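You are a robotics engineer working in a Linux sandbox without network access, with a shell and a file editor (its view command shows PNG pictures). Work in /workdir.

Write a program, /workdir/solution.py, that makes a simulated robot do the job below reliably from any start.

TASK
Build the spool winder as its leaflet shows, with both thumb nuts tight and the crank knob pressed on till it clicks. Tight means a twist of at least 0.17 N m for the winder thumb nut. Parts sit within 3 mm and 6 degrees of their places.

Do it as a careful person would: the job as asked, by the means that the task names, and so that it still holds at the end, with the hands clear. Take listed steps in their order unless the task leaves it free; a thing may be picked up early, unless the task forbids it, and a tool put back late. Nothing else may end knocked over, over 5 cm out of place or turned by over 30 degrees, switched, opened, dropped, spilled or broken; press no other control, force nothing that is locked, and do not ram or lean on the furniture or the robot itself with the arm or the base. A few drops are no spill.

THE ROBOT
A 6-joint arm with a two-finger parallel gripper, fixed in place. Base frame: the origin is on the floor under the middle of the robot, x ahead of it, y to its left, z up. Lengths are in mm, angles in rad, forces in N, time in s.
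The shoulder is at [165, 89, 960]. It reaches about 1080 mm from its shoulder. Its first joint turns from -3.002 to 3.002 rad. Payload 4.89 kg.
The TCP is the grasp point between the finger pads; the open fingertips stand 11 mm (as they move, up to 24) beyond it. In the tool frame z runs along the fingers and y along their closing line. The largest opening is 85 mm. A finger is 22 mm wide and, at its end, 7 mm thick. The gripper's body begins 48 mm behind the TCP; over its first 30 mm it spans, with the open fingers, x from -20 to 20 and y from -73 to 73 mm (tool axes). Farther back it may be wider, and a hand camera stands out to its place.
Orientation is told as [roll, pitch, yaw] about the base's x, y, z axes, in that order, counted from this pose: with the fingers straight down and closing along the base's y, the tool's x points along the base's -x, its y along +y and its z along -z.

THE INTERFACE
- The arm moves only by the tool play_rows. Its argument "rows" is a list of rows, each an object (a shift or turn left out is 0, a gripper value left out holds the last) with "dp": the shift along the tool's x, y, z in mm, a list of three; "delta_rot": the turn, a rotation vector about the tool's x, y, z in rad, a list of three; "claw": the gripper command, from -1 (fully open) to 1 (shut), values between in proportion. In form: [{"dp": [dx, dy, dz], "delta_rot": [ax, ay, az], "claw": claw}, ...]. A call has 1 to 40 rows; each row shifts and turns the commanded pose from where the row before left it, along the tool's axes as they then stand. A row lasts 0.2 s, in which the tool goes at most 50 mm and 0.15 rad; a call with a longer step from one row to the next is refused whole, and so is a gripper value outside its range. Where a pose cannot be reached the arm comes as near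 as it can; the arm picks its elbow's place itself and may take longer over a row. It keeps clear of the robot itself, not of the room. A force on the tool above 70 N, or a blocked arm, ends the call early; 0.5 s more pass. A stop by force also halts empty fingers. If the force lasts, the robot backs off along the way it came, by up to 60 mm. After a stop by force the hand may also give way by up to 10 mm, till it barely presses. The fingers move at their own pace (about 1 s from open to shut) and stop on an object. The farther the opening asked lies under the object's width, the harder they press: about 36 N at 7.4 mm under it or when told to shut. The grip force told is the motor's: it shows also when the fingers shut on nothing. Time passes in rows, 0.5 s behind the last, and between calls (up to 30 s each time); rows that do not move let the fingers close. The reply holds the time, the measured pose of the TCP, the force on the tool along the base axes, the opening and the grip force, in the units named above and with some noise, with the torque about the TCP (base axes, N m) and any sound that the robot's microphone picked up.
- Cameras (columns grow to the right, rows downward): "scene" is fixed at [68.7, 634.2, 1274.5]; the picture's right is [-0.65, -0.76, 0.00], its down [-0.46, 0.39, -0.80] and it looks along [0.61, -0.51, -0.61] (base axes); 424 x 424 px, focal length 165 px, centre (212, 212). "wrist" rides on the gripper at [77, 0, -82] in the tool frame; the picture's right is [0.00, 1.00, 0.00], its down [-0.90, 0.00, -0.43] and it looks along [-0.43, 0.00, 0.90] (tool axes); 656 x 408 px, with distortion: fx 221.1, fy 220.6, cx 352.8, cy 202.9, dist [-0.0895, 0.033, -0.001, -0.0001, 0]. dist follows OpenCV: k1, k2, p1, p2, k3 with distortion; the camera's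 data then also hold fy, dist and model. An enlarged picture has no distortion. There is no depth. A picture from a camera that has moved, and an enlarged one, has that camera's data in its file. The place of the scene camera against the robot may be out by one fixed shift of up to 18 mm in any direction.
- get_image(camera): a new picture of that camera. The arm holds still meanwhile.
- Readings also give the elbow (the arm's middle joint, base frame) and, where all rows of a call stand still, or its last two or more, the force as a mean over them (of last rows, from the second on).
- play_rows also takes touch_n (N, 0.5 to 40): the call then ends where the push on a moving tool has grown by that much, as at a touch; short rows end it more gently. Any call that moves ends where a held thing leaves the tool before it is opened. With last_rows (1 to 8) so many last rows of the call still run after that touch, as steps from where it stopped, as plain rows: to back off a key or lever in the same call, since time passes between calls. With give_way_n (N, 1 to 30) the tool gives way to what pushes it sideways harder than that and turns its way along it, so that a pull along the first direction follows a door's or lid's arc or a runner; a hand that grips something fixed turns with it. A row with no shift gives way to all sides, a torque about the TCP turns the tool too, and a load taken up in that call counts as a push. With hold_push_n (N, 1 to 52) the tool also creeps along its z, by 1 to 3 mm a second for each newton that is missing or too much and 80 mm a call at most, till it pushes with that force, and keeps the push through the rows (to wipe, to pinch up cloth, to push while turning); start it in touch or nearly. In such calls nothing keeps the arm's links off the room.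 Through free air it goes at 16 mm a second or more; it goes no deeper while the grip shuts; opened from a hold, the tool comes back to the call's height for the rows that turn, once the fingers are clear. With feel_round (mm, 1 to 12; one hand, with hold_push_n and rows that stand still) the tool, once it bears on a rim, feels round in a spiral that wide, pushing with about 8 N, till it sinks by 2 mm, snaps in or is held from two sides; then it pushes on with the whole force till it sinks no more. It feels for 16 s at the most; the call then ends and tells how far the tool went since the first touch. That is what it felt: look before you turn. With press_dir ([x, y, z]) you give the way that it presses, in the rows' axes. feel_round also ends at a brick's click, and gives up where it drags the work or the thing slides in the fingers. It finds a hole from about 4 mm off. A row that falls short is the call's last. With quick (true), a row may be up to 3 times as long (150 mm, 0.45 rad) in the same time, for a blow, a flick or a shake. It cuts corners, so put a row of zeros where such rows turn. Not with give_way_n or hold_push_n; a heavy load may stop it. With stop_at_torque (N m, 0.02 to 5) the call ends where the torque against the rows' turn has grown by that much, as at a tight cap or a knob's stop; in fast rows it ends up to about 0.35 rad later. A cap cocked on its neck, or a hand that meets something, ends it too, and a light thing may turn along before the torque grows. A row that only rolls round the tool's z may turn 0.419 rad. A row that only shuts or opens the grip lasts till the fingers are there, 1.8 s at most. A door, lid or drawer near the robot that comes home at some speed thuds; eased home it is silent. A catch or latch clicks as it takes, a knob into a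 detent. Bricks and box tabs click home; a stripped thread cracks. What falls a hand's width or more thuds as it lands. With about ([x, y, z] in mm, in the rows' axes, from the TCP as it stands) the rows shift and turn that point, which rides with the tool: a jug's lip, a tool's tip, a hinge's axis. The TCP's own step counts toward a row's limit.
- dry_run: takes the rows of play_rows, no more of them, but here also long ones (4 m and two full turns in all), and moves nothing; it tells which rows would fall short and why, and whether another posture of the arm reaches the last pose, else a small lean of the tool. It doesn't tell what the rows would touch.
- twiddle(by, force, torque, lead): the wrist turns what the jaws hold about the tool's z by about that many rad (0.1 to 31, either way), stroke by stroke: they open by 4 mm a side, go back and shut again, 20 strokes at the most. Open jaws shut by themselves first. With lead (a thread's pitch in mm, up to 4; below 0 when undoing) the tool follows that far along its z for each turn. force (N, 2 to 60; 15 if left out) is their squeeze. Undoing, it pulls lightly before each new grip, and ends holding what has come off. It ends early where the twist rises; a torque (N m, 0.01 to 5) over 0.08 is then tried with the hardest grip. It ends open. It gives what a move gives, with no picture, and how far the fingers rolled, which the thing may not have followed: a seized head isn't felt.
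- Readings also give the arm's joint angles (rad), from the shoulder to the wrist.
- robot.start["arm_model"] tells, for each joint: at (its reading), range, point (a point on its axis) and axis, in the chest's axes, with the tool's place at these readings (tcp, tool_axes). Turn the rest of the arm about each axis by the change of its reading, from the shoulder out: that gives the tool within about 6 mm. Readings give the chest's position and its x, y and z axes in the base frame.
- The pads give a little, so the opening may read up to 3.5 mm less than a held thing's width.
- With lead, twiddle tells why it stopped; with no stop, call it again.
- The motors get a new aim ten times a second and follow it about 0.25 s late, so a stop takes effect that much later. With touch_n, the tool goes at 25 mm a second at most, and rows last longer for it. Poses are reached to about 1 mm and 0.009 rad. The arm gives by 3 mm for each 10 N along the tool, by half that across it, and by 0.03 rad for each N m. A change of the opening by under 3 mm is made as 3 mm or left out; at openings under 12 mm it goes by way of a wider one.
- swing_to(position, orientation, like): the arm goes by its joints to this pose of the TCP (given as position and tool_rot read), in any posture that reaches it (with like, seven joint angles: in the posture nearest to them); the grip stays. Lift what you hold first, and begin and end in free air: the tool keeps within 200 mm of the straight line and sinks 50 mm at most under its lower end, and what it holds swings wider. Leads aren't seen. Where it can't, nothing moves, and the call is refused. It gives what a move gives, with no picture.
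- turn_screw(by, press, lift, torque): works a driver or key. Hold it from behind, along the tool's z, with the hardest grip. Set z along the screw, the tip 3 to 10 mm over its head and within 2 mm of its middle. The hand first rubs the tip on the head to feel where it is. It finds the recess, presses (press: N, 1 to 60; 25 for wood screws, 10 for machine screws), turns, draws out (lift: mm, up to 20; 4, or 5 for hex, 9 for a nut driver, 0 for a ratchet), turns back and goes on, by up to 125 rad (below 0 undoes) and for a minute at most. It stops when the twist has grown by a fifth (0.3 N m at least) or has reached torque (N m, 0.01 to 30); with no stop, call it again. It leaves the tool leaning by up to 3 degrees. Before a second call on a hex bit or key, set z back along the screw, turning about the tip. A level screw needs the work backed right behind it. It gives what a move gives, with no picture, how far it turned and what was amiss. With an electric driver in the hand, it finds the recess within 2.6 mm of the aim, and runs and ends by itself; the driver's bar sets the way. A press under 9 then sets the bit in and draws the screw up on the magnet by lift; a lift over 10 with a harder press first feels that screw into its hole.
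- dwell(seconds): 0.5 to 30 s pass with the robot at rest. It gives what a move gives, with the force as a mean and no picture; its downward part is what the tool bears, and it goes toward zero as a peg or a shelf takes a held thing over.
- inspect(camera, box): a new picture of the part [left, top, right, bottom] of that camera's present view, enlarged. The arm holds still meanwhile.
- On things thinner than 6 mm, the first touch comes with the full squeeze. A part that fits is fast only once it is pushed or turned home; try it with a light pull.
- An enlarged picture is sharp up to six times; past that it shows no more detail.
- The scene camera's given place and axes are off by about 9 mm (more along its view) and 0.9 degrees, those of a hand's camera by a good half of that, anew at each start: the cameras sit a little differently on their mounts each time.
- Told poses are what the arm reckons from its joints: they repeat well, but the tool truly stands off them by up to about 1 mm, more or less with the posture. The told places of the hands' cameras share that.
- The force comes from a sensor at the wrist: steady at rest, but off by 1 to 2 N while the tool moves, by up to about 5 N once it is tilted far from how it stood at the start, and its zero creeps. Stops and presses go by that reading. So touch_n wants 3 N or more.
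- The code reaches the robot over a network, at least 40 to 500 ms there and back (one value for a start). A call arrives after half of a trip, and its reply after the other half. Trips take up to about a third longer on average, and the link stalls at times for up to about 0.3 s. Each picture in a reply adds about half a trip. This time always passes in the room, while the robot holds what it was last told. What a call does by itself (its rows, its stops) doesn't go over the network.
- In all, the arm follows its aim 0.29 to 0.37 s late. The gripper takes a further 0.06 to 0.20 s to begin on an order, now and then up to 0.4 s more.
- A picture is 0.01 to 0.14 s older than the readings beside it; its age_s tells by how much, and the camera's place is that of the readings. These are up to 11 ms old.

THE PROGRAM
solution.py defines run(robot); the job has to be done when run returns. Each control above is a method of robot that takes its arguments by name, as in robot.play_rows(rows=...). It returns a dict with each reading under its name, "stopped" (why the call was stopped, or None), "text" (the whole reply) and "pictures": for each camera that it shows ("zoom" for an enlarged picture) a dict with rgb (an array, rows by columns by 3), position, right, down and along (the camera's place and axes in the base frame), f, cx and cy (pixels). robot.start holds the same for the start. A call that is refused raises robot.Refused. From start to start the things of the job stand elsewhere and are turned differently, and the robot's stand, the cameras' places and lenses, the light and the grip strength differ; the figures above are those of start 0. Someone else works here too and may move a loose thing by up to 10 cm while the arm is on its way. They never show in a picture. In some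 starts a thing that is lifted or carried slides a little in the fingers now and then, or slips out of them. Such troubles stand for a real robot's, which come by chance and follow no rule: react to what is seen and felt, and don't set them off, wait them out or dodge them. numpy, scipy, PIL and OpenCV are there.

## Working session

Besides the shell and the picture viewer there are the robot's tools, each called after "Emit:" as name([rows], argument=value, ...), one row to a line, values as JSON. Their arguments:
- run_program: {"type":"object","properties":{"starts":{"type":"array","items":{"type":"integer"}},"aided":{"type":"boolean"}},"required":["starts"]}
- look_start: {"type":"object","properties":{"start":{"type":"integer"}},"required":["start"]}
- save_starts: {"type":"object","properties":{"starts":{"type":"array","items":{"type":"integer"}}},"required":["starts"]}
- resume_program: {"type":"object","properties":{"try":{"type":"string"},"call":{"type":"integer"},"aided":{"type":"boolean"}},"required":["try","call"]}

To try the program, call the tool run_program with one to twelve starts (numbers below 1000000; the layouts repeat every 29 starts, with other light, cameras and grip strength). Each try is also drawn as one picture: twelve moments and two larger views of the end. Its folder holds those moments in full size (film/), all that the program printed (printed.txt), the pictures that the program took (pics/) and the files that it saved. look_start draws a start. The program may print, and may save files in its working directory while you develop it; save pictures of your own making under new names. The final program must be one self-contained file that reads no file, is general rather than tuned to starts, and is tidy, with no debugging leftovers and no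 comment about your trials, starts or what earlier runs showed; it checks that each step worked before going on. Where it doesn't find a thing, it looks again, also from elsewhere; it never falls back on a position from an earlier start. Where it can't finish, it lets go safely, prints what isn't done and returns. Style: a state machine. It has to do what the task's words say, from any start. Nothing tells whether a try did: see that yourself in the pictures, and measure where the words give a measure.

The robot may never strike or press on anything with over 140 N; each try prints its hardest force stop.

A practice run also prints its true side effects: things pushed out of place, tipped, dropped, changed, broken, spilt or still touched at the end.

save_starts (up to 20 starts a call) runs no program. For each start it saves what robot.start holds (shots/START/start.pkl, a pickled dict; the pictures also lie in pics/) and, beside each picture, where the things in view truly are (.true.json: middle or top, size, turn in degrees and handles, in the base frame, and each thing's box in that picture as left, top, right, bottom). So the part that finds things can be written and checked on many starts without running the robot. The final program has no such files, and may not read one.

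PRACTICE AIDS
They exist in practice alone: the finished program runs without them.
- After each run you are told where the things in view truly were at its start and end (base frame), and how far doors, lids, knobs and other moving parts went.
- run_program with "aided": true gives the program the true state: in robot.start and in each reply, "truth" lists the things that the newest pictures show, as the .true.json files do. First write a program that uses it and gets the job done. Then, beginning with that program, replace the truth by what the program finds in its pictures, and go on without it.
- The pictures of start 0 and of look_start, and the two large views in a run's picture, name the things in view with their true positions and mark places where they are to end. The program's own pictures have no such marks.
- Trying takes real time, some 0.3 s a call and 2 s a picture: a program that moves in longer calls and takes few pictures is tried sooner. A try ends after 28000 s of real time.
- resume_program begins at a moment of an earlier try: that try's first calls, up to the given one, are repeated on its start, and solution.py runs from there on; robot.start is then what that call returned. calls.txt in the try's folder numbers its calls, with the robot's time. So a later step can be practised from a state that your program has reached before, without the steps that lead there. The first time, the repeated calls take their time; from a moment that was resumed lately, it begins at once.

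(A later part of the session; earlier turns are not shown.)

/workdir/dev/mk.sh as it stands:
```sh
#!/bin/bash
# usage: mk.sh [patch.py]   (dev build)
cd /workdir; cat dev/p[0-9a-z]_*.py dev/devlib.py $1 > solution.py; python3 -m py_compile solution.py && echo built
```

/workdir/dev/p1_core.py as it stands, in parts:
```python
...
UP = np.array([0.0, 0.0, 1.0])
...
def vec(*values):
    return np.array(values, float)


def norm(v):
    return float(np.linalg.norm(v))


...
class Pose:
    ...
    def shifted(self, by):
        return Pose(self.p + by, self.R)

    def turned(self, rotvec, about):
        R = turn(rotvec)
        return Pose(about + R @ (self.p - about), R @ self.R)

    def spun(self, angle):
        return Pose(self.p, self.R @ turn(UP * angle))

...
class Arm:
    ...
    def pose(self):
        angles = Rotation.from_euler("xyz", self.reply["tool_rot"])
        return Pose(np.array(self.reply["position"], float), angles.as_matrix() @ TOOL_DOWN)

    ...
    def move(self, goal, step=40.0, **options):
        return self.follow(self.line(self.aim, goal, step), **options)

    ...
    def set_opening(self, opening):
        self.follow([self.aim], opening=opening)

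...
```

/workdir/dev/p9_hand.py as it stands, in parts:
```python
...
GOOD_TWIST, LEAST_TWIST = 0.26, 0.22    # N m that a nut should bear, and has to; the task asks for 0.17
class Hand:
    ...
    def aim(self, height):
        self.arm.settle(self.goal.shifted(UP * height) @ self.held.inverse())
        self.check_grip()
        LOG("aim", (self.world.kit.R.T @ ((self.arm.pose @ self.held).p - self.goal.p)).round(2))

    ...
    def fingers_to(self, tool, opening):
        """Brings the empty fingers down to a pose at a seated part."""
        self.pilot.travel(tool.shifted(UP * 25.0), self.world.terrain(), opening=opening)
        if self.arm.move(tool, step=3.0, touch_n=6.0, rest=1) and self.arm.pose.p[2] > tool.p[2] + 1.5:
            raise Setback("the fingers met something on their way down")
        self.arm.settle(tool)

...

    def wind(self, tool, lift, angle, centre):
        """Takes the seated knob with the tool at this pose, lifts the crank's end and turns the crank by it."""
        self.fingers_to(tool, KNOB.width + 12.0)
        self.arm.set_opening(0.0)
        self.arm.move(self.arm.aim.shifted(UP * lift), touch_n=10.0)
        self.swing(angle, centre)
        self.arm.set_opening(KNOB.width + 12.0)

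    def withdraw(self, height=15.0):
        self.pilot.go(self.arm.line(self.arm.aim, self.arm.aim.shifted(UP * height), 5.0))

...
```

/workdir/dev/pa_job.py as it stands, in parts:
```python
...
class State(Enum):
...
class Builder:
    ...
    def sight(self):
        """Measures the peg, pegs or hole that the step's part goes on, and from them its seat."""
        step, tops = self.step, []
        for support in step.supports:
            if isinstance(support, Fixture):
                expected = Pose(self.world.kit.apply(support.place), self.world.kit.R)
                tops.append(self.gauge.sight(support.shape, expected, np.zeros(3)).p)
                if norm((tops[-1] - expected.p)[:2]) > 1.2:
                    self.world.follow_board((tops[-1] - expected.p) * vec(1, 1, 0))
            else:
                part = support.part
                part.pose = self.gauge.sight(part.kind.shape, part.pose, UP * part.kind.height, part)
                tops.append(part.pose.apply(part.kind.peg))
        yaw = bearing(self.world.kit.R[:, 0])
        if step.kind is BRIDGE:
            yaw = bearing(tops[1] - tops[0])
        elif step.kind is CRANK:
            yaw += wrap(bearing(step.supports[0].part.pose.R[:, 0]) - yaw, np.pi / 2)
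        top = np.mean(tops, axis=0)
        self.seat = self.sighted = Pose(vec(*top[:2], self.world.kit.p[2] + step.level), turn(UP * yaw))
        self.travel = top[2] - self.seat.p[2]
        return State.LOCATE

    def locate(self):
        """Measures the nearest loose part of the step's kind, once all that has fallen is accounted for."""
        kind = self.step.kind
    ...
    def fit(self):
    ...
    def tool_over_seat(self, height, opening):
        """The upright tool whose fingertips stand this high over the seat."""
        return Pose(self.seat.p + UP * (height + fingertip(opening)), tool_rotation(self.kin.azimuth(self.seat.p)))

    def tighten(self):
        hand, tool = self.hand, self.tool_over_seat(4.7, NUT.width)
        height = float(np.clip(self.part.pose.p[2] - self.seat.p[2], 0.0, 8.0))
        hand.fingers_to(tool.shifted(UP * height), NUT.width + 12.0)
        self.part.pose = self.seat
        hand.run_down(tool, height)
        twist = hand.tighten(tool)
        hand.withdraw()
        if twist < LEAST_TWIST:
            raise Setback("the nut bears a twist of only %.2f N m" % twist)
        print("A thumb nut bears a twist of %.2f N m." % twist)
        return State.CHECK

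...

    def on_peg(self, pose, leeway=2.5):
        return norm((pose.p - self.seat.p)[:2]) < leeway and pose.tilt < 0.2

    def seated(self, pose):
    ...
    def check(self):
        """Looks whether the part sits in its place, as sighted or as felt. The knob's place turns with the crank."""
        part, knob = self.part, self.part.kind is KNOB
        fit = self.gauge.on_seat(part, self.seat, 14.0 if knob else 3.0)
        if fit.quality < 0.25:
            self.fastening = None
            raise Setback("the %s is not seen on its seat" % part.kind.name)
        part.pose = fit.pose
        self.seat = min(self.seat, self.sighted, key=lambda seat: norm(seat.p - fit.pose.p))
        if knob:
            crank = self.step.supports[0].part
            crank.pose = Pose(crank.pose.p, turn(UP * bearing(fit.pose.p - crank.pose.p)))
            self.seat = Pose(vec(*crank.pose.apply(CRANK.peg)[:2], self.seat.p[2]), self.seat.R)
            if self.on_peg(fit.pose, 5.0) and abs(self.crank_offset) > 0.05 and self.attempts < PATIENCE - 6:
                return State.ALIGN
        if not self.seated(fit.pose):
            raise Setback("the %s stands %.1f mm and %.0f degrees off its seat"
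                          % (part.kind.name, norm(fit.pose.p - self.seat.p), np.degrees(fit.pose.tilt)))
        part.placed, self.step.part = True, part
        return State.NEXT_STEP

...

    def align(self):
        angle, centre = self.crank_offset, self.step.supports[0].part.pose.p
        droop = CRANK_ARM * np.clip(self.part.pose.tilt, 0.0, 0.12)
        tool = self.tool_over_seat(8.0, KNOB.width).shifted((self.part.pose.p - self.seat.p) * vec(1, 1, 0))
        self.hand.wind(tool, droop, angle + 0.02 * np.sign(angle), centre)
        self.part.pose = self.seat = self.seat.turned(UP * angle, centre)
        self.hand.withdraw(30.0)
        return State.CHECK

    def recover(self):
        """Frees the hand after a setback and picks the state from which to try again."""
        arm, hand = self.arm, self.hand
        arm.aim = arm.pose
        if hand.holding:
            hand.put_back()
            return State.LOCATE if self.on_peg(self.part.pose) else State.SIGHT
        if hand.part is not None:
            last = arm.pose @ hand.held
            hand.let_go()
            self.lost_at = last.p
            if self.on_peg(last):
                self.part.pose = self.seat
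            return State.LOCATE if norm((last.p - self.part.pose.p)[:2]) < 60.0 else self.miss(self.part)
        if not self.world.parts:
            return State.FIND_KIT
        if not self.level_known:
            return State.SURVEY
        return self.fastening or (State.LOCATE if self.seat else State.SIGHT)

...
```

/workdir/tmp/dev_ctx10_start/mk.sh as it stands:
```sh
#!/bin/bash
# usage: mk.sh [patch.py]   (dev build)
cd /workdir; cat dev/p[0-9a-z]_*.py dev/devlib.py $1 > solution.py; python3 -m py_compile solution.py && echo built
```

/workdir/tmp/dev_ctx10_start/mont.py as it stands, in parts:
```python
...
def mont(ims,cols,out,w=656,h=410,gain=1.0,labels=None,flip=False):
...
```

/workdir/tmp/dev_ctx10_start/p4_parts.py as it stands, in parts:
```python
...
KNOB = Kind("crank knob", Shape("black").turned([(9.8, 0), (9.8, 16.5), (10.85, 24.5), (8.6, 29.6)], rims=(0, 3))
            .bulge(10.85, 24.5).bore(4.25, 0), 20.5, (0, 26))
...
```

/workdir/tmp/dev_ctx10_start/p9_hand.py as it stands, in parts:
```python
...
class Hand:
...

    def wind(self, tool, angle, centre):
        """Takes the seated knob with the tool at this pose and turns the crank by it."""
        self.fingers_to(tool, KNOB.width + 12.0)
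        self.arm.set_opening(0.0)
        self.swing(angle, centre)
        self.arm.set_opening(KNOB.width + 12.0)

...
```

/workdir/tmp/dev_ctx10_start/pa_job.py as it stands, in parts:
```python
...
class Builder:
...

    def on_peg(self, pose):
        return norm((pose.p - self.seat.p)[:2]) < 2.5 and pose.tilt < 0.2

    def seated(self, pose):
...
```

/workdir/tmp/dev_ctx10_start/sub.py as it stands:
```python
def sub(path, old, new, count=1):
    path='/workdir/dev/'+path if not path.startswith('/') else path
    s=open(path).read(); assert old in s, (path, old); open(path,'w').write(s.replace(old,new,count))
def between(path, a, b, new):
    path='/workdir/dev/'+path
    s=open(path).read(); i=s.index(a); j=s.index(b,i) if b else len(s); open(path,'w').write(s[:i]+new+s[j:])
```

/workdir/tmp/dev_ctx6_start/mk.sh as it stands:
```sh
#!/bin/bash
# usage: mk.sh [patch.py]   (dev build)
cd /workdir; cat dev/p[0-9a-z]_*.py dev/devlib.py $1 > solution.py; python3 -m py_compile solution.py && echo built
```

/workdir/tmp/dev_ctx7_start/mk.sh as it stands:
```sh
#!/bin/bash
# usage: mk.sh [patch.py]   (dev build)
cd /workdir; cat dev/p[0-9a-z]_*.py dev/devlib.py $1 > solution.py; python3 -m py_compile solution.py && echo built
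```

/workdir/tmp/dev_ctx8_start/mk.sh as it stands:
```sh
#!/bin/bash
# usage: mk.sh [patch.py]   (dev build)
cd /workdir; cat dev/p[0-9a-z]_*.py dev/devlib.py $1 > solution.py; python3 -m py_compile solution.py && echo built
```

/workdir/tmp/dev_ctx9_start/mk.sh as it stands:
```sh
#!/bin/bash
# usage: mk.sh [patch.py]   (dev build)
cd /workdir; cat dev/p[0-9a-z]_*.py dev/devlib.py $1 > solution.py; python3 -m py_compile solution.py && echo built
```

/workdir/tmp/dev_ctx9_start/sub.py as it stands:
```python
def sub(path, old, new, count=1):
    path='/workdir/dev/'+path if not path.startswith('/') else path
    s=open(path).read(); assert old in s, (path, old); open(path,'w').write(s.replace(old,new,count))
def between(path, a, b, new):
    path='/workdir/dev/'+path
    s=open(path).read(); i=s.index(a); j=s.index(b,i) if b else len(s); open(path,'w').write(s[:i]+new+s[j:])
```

```bash
cd /workdir && cat > /tmp/e.py <<'EOF'
import sys; sys.path.insert(0,'/workdir/dev')
from sub import *
sub('p9_hand.py','''    def wind(self, tool, lift, angle, centre):
        """Takes the seated knob with the tool at this pose, lifts the crank's end and turns the crank by it."""
        self.fingers_to(tool, KNOB.width + 12.0)
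        self.arm.set_opening(0.0)
        self.arm.move(self.arm.aim.shifted(UP * lift), touch_n=10.0)
''','''    def wind(self, tool, angle, centre):
        """Takes the crank's knob or pin with the tool at this pose and turns the crank by it."""
        self.fingers_to(tool, KNOB.width + 12.0)
        self.arm.set_opening(0.0)
''')
between('pa_job.py','    def align(self):','    def recover(self):','''    def align(self):
        """Winds the crank back along the bridge, by its knob or, before that is on, by its pin."""
        angle, crank = self.crank_offset, self.step.supports[0].part
        self.hand.wind(self.tool_over_seat(8.0, KNOB.width), angle + 0.02 * np.sign(angle), crank.pose.p)
        self.seat, crank.pose = self.seat.turned(UP * angle, crank.pose.p), crank.pose.spun(angle)
        self.hand.withdraw(30.0)
        if not self.fastening:
            return State.SIGHT
        self.part.pose = self.seat
        return State.CHECK

''')
sub('pa_job.py','''            if self.on_peg(fit.pose, 5.0) and abs(self.crank_offset)''','''            if self.on_peg(fit.pose) and abs(self.crank_offset)''')
sub('pa_job.py','''    def on_peg(self, pose, leeway=2.5):
        return norm((pose.p - self.seat.p)[:2]) < leeway and pose.tilt < 0.2
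''','''    def on_peg(self, pose):
        return norm((pose.p - self.seat.p)[:2]) < 2.5 and pose.tilt < 0.2
''')
sub('pa_job.py','''        self.travel = top[2] - self.seat.p[2]
        return State.LOCATE
''','''        self.travel = top[2] - self.seat.p[2]
        if step.kind is KNOB and abs(self.crank_offset) > 0.3:    # the bridge has to bear the push on the knob
            return State.ALIGN
        return State.LOCATE
''')
EOF
python3 /tmp/e.py; cat runs/04[12]_*/printed.txt | sed 's/[0-9.]\+/N/g' | sort | uniq -c | sort -rn; grep -n "" runs/042_start65/calls.txt | sed -n '740,860p' | cut -c1-110 | awk 'NR%3==0'
```

```text
     38 A thumb nut bears a twist of N N mN
     29 Setback in TIGHTEN: the nut bears a twist of only N N m
     29 Setback in CHECK: the crank knob stands N mm off its seat
     18 The spool winder is builtN
      9 Setback in FIT: the arm stopped on its way: stopped in row N: the held thing left the tool; the commanded pose is now the measured one
      8 Looking for a missing axleN
      3 Looking for a missing spacerN
      3 Looking for a missing crank gearN
      2 Setback in PICK: the spacer is no longer where it was measured
      2 Setback in PICK: the crank gear is no longer where it was measured
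      1 Setback in TIGHTEN: the arm stopped on its way: stopped in row N: the held thing left the tool; the commanded pose is now the measured one
      1 Setback in PICK: the thumb nut is no longer where it was measured
      1 Setback in PICK: the guide post is no longer where it was measured
      1 Setback in FIT: the hub does not sink onto its square
      1 Setback in FIT: the guide post does not find its way in
      1 Not done: thumb nut, thumb nut, crank, spool hub, guide post, crank knob, guide roller
      1 Not done: crank knob, guide roller
      1 Looking for a missing thumb nutN
      1 Looking for a missing guide postN
      1 Looking for a missing crankN
742:742 1583.0 s play_rows
745:745 1588.5 s play_rows
748:748 1594.1 s play_rows
751:751 1596.8 s play_rows
754:754 1601.7 s play_rows
757:757 1606.7 s play_rows
760:760 1613.2 s play_rows
763:763 1618.6 s play_rows
766:766 1622.4 s inspect
769:769 1626.9 s inspect
772:772 1632.8 s inspect
775:775 1639.3 s inspect
778:778 1650.7 s play_rows
781:781 1653.2 s play_rows
784:784 1659.9 s play_rows
787:787 1666.4 s play_rows
790:790 1670.9 s play_rows
793:793 1677.1 s play_rows
796:796 1680.6 s inspect
799:799 1684.7 s inspect
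802:802 1689.1 s inspect
805:805 1698.3 s play_rows
808:808 1702.0 s play_rows
811:811 1709.4 s play_rows
814:814 1713.3 s play_rows
817:817 1717.2 s play_rows
820:820 1723.2 s inspect
823:823 1728.1 s play_rows
826:826 1733.1 s play_rows
829:829 1736.9 s inspect
832:832 1748.9 s inspect
835:835 1754.1 s play_rows
838:838 1759.8 s play_rows
841:841 1763.1 s play_rows
844:844 1774.0 s play_rows
847:847 1780.2 s play_rows
850:850 1784.0 s inspect
853:853 1791.5 s play_rows
856:856 1795.5 s inspect
859:859 1803.0 s play_rows
```

```bash
cd /workdir && cat > /tmp/e.py <<'EOF'
import sys; sys.path.insert(0,'/workdir/dev')
from sub import *
sub('pa_job.py','''        if twist < LEAST_TWIST:
            raise''','''        if twist < LEAST_TWIST:
            self.fastening = None
            raise''')
EOF
python3 /tmp/e.py; sed -n '760,850p' runs/042_start65/calls.txt | grep inspect | awk '{printf "%s ",$1}'; echo; ls runs/042_start65/pics | grep png | tail -150 | head -5; ls runs/042_start65/pics/*zoom.png | wc -l; grep -c inspect runs/042_start65/calls.txt; sed -n 1,30p dev/mont.py
```

```text
764 766 769 772 775 777 780 788 796 799 802 804 807 810 813 820 827 829 832 840 848 850 
332_zoom.png
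335_zoom.png
337_zoom.png
340_zoom.png
347_zoom.png
241
241
import cv2,numpy as np,pickle,sys,glob
def mont(ims,cols,out,w=656,h=410,gain=1.0,labels=None,flip=False):
    t=[]
    for i,im in enumerate(ims):
        if flip: im=im[::-1,::-1]
        s=min(w/im.shape[1],h/im.shape[0]); im=cv2.resize(np.ascontiguousarray(im),None,fx=s,fy=s,interpolation=cv2.INTER_AREA if s<1 else cv2.INTER_CUBIC)
        c=np.zeros((h,w,3),np.uint8); c[:im.shape[0],:im.shape[1]]=(im[:h,:w].astype(float)*gain).clip(0,255)
        if labels: cv2.putText(c,str(labels[i]),(4,16),0,0.55,(255,255,0),1,cv2.LINE_AA)
        t.append(c)
    while len(t)%cols: t.append(np.zeros((h,w,3),np.uint8))
    cv2.imwrite(out,np.vstack([np.hstack(t[i:i+cols]) for i in range(0,len(t),cols)])[:,:,::-1])
def lastrun(): return sorted(glob.glob('/workdir/runs/*'),key=lambda s:int(s.split('/')[-1].split('_')[0]))[-1]
def sq(im):
    h,w=im.shape[:2]
    return im[:,max(0,(w-h)//2):(w+h)//2]
def load(run):
    import glob as _g
    if not run.startswith(('/','runs')): run=sorted(_g.glob('/workdir/runs/'+run+('' if '_' in run else '*')))[0]
    if isinstance(run,int): run=glob.glob('/workdir/runs/%03d_*'%run)[0]
    D=pickle.load(open(run+'/shots.pkl','rb'))
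    for s in D['shots']: s['pic']['rgb']=cv2.imdecode(s['pic']['rgb'],1)
    return D
```

```bash
cd /workdir && python3 - <<'EOF'
import sys; sys.path.insert(0,'dev')
from mont import *
from PIL import Image
ks=[764,766,769,772,775,777,780,788,796,799,802,804,807,810,813,820]
import os
fs=['runs/042_start65/pics/%03d_zoom.png'%k for k in ks]
print([os.path.exists(f) for f in fs])
mont([np.array(Image.open(f).convert('RGB')) for f in fs],4,'tmp/m.png',w=328,h=205,labels=ks)
EOF
```

```text
[False, False, False, False, False, False, False, False, True, False, False, False, False, False, False, False]Traceback (most recent call last):
  File "<stdin>", line 8, in <module>
    fp = builtins.open(filename, "rb")
FileNotFoundError: [Errno 2] No such file or directory: 'runs/042_start65/pics/764_zoom.png'
```

View /workdir/tmp/m.png

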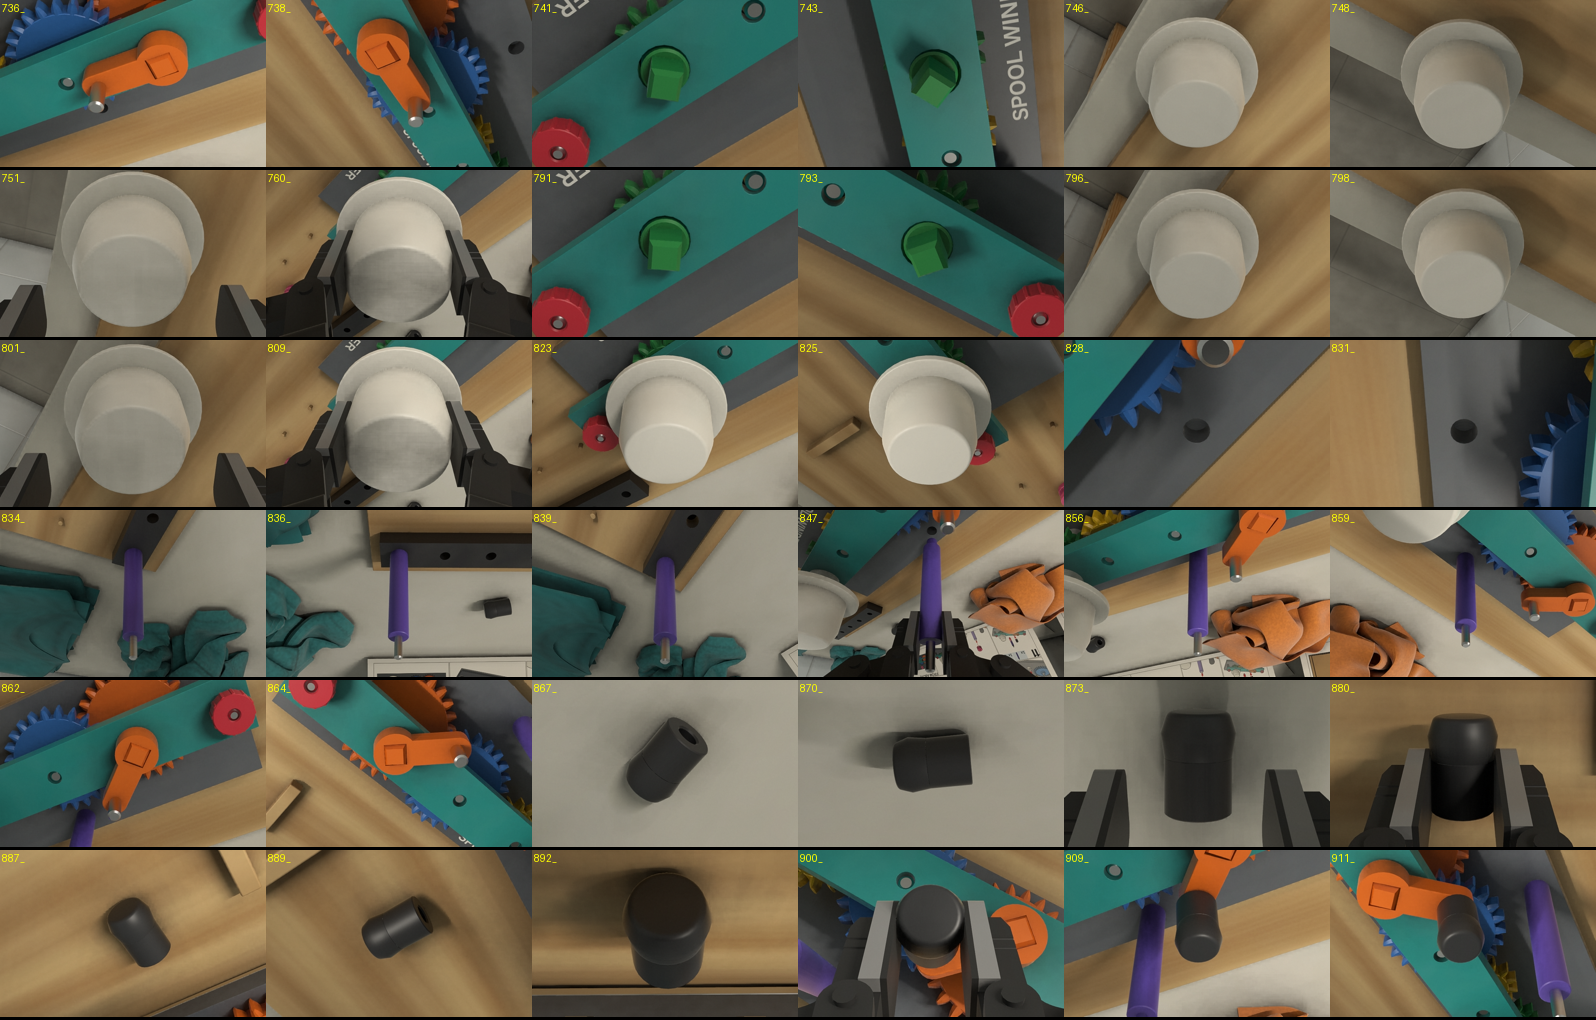

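```bash
cd /workdir && python3 dev/snap_clean.py 042_start65 65 039_start36 18 799 && cat >> /tmp/snap.py <<'EOF'
def PATCH(b):
    for p in b.world.parts: p.pose = p.pose.shifted(vec(1.55, 0.64, 0))
    for name in ('check', 'locate'):
        def wrapped(f=getattr(b, name)):
            r = b.robot.get_image(camera='wrist'); print([(t['name'], t['centre'], t['yaw'], t['tilt'], t['foot_top_z']) for t in r['truth'] if t['name'] in ('winder crank', 'crank knob')])
            return f()
        setattr(b, name, wrapped)
PATIENCE = 14
EOF
dev/mk.sh /tmp/snap.py
```

```text
6 [ 0.80592964  2.15103737 -0.21455041] [1.5547654  0.63805207 0.        ] 0.08599295871675527
built
```

Emit:
resume_program(try="042_start65", call=799, aided=true)

```text
start 65: the program ran to its end; ended at 1920 s after 125 calls; force stops 0; side effects: none; picture: runs/052_start65/film.png
truly, at the start (base frame, mm): steel axle middle [725.0, 691.0, 776.0], turned 0.0 degrees; gear spacer middle [518.0, 503.0, 755.0], turned -9.0 degrees; bridge pillar middle [506.0, 409.0, 766.0], turned 35.0 degrees; bridge pillar middle [695.0, 656.0, 766.0], turned 49.0 degrees; crank gear middle [130.0, 621.0, 779.0], turned -90.0 degrees; double gear middle [4.0, 537.0, 765.0], turned 73.0 degrees; idler gear middle [155.0, 455.0, 759.0], turned 126.0 degrees; spindle gear middle [77.0, 434.0, 773.0], turned 101.0 degrees; gear bridge middle [392.0, 461.0, 764.0], turned 0.0 degrees; winder crank middle [538.0, 751.0, 754.0], turned -21.0 degrees; spool hub middle [649.0, 389.0, 780.0], turned -176.0 degrees; guide post middle [767.0, 691.0, 810.0], turned 0.0 degrees; guide roller middle [689.0, 603.0, 757.0], turned 6.0 degrees; winder thumb nut middle [591.0, 520.0, 756.0],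 turned -160.0 degrees; winder thumb nut middle [790.0, 402.0, 756.0], turned -92.0 degrees; crank knob middle [650.0, 787.0, 750.0], turned -165.0 degrees
truly, at the end (base frame, mm): steel axle middle [374.0, 586.0, 780.0], turned 15.0 degrees; steel axle middle [431.0, 586.0, 780.0], turned -12.0 degrees; gear spacer middle [431.0, 586.0, 771.0], turned -37.0 degrees; bridge pillar middle [529.0, 585.0, 782.0], turned 34.0 degrees; crank gear middle [317.0, 586.0, 795.0], turned -88.0 degrees; double gear middle [374.0, 586.0, 781.0], turned 35.0 degrees; idler gear middle [432.0, 586.0, 787.0], turned 98.0 degrees; spindle gear middle [474.0, 585.0, 801.0], turned 25.0 degrees; gear bridge middle [393.0, 585.0, 804.0], turned 0.0 degrees; winder crank middle [333.0, 587.0, 824.0], turned 2.0 degrees; spool hub middle [474.0, 585.0, 841.0], turned -68.0 degrees; guide post middle [387.0, 644.0, 812.0], turned 15.0 degrees; guide roller middle [387.0, 644.0, 860.0], turned 21.0 degrees; winder thumb nut middle [257.0, 587.0, 816.0], turned -166.0 degrees; winder thumb nut middle [529.0, 585.0, 816.0], turned -89.0 degrees; crank knob middle [354.0, 587.0, 836.0], turned 121.0 degrees
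[('winder crank', [333.0, 587.0, 824.0], 3.0, 3, [809.0, 840.0]), ('crank knob', [650.0, 787.0, 750.0], -165.0, 88, [739.0, 761.0])]
[('winder crank', [333.0, 587.0, 824.0], 3.0, 3, [809.0, 840.0]), ('crank knob', [364.0, 483.0, 759.0], 8.0, 88, [747.0, 772.0])]
[('winder crank', [333.0, 588.0, 824.0], 4.0, 3, [809.0, 840.0]), ('crank knob', [354.0, 589.0, 836.0], 124.0, 3, [821.0, 852.0])]
[('winder crank', [333.0, 587.0, 824.0], 2.0, 3, [809.0, 840.0]), ('crank knob', [354.0, 587.0, 836.0], 121.0, 3, [821.0, 852.0])]
[('winder crank', [333.0, 587.0, 824.0], 2.0, 3, [809.0, 840.0]), ('crank knob', [354.0, 587.0, 836.0], 121.0, 3, [821.0, 852.0])]
[('winder crank', [333.0, 587.0, 824.0], 2.0, 3, [809.0, 840.0]), ('crank knob', [354.0, 587.0, 836.0], 121.0, 3, [821.0, 852.0])]
The spool winder is built.
calls 924 pics 26 clock 1920.0 real 173
```

```bash
cd /workdir && python3 dev/final.py && cp solution.py tmp/final_053.py && wc -l solution.py && grep -nE "LOG|SHOW|TAG|SNAP|truth|open\(" solution.py | head; diff tmp/final_041.py solution.py | head -150
```

```text
2610 lines; 0 over 120
2610 solution.py
279c279
<         for _ in range(3):
---
>         def within(shift, angle):
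281,282c281,285
<             if np.abs(goal.p - self.aim.p).max() < 0.6 and norm(rotvec_of(goal.R @ self.aim.R.T)) < 0.007:
<                 break
---
>             return np.abs(goal.p - self.aim.p).max() < shift and norm(rotvec_of(goal.R @ self.aim.R.T)) < angle
> 
>         for _ in range(3):
>             if within(0.6, 0.007):
>                 return
286c289,291
<         self.aim = self.pose
---
>         if not within(4.0, 0.06):
>             self.kin.declined.append(self.kin.wrist(goal))
>             raise Setback("the arm fell short of a pose")
292c297,298
<         """Screws down what stands between the jaws. Returns whether it came to a stop."""
---
>         """Screws down what stands between the jaws and rolls the open hand back. Returns whether it came to a stop."""
>         start = self.aim
294,295c300,302
<         self.aim = self.pose
<         return bool(self.reply["stopped"])
---
>         stopped, self.aim = bool(self.reply["stopped"]), self.pose
>         self.follow(self.arc(self.aim, Pose(self.aim.p, start.R)), rest=1)
>         return stopped
1214,1216d1220
<         if norm(goal.p - self.arm.aim.p) > 4.0:
<             self.kin.declined.append(self.kin.wrist(goal))
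<             raise Setback("the arm fell short of a pose")
2053c2057
<         """The hub's square socket is hidden: it is turned under a light push till it begins to sink."""
---
>         """The hub's square socket is hidden: it is turned to and fro under a light push till it begins to sink."""
2056c2060
<         for _ in range(18):
---
>         for angle in [0.18] * 10 + [-0.18] * 12 + [0.18] * 2:
2062c2066
<             self.bear_down(self.twisted(0.18 * way), 3.0)
---
>             self.bear_down(self.twisted(angle * way), 3.0)
2124c2128
<         """Takes the seated knob with the tool at this pose and turns the crank by it."""
---
>         """Takes the crank's knob or pin with the tool at this pose and turns the crank by it."""
2364a2369,2370
>         if step.kind is KNOB and abs(self.crank_offset) > 0.3:    # the bridge has to bear the push on the knob
>             return State.ALIGN
2515a2522
>             self.fastening = None
2546a2554,2555
>             if self.on_peg(fit.pose) and abs(self.crank_offset) > 0.05 and self.attempts < PATIENCE - 6:
>                 return State.ALIGN
2548,2550c2557,2558
<             raise Setback("the %s stands %.1f mm off its seat" % (part.kind.name, norm(fit.pose.p - self.seat.p)))
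<         if knob and abs(self.crank_offset) > 0.05 and self.attempts < PATIENCE - 6:
<             return State.ALIGN
---
>             raise Setback("the %s stands %.1f mm and %.0f degrees off its seat"
>                           % (part.kind.name, norm(fit.pose.p - self.seat.p), np.degrees(fit.pose.tilt)))
2560,2562c2568,2571
<         angle, centre = self.crank_offset, self.step.supports[0].part.pose.p
<         self.hand.wind(self.tool_over_seat(8.0, KNOB.width), angle + 0.02 * np.sign(angle), centre)
<         self.part.pose = self.seat = self.seat.turned(UP * angle, centre)
---
>         """Winds the crank back along the bridge, by its knob or, before that is on, by its pin."""
>         angle, crank = self.crank_offset, self.step.supports[0].part
>         self.hand.wind(self.tool_over_seat(8.0, KNOB.width), angle + 0.02 * np.sign(angle), crank.pose.p)
>         self.seat, crank.pose = self.seat.turned(UP * angle, crank.pose.p), crank.pose.spun(angle)
2563a2573,2575
>         if not self.fastening:
>             return State.SIGHT
>         self.part.pose = self.seat
```

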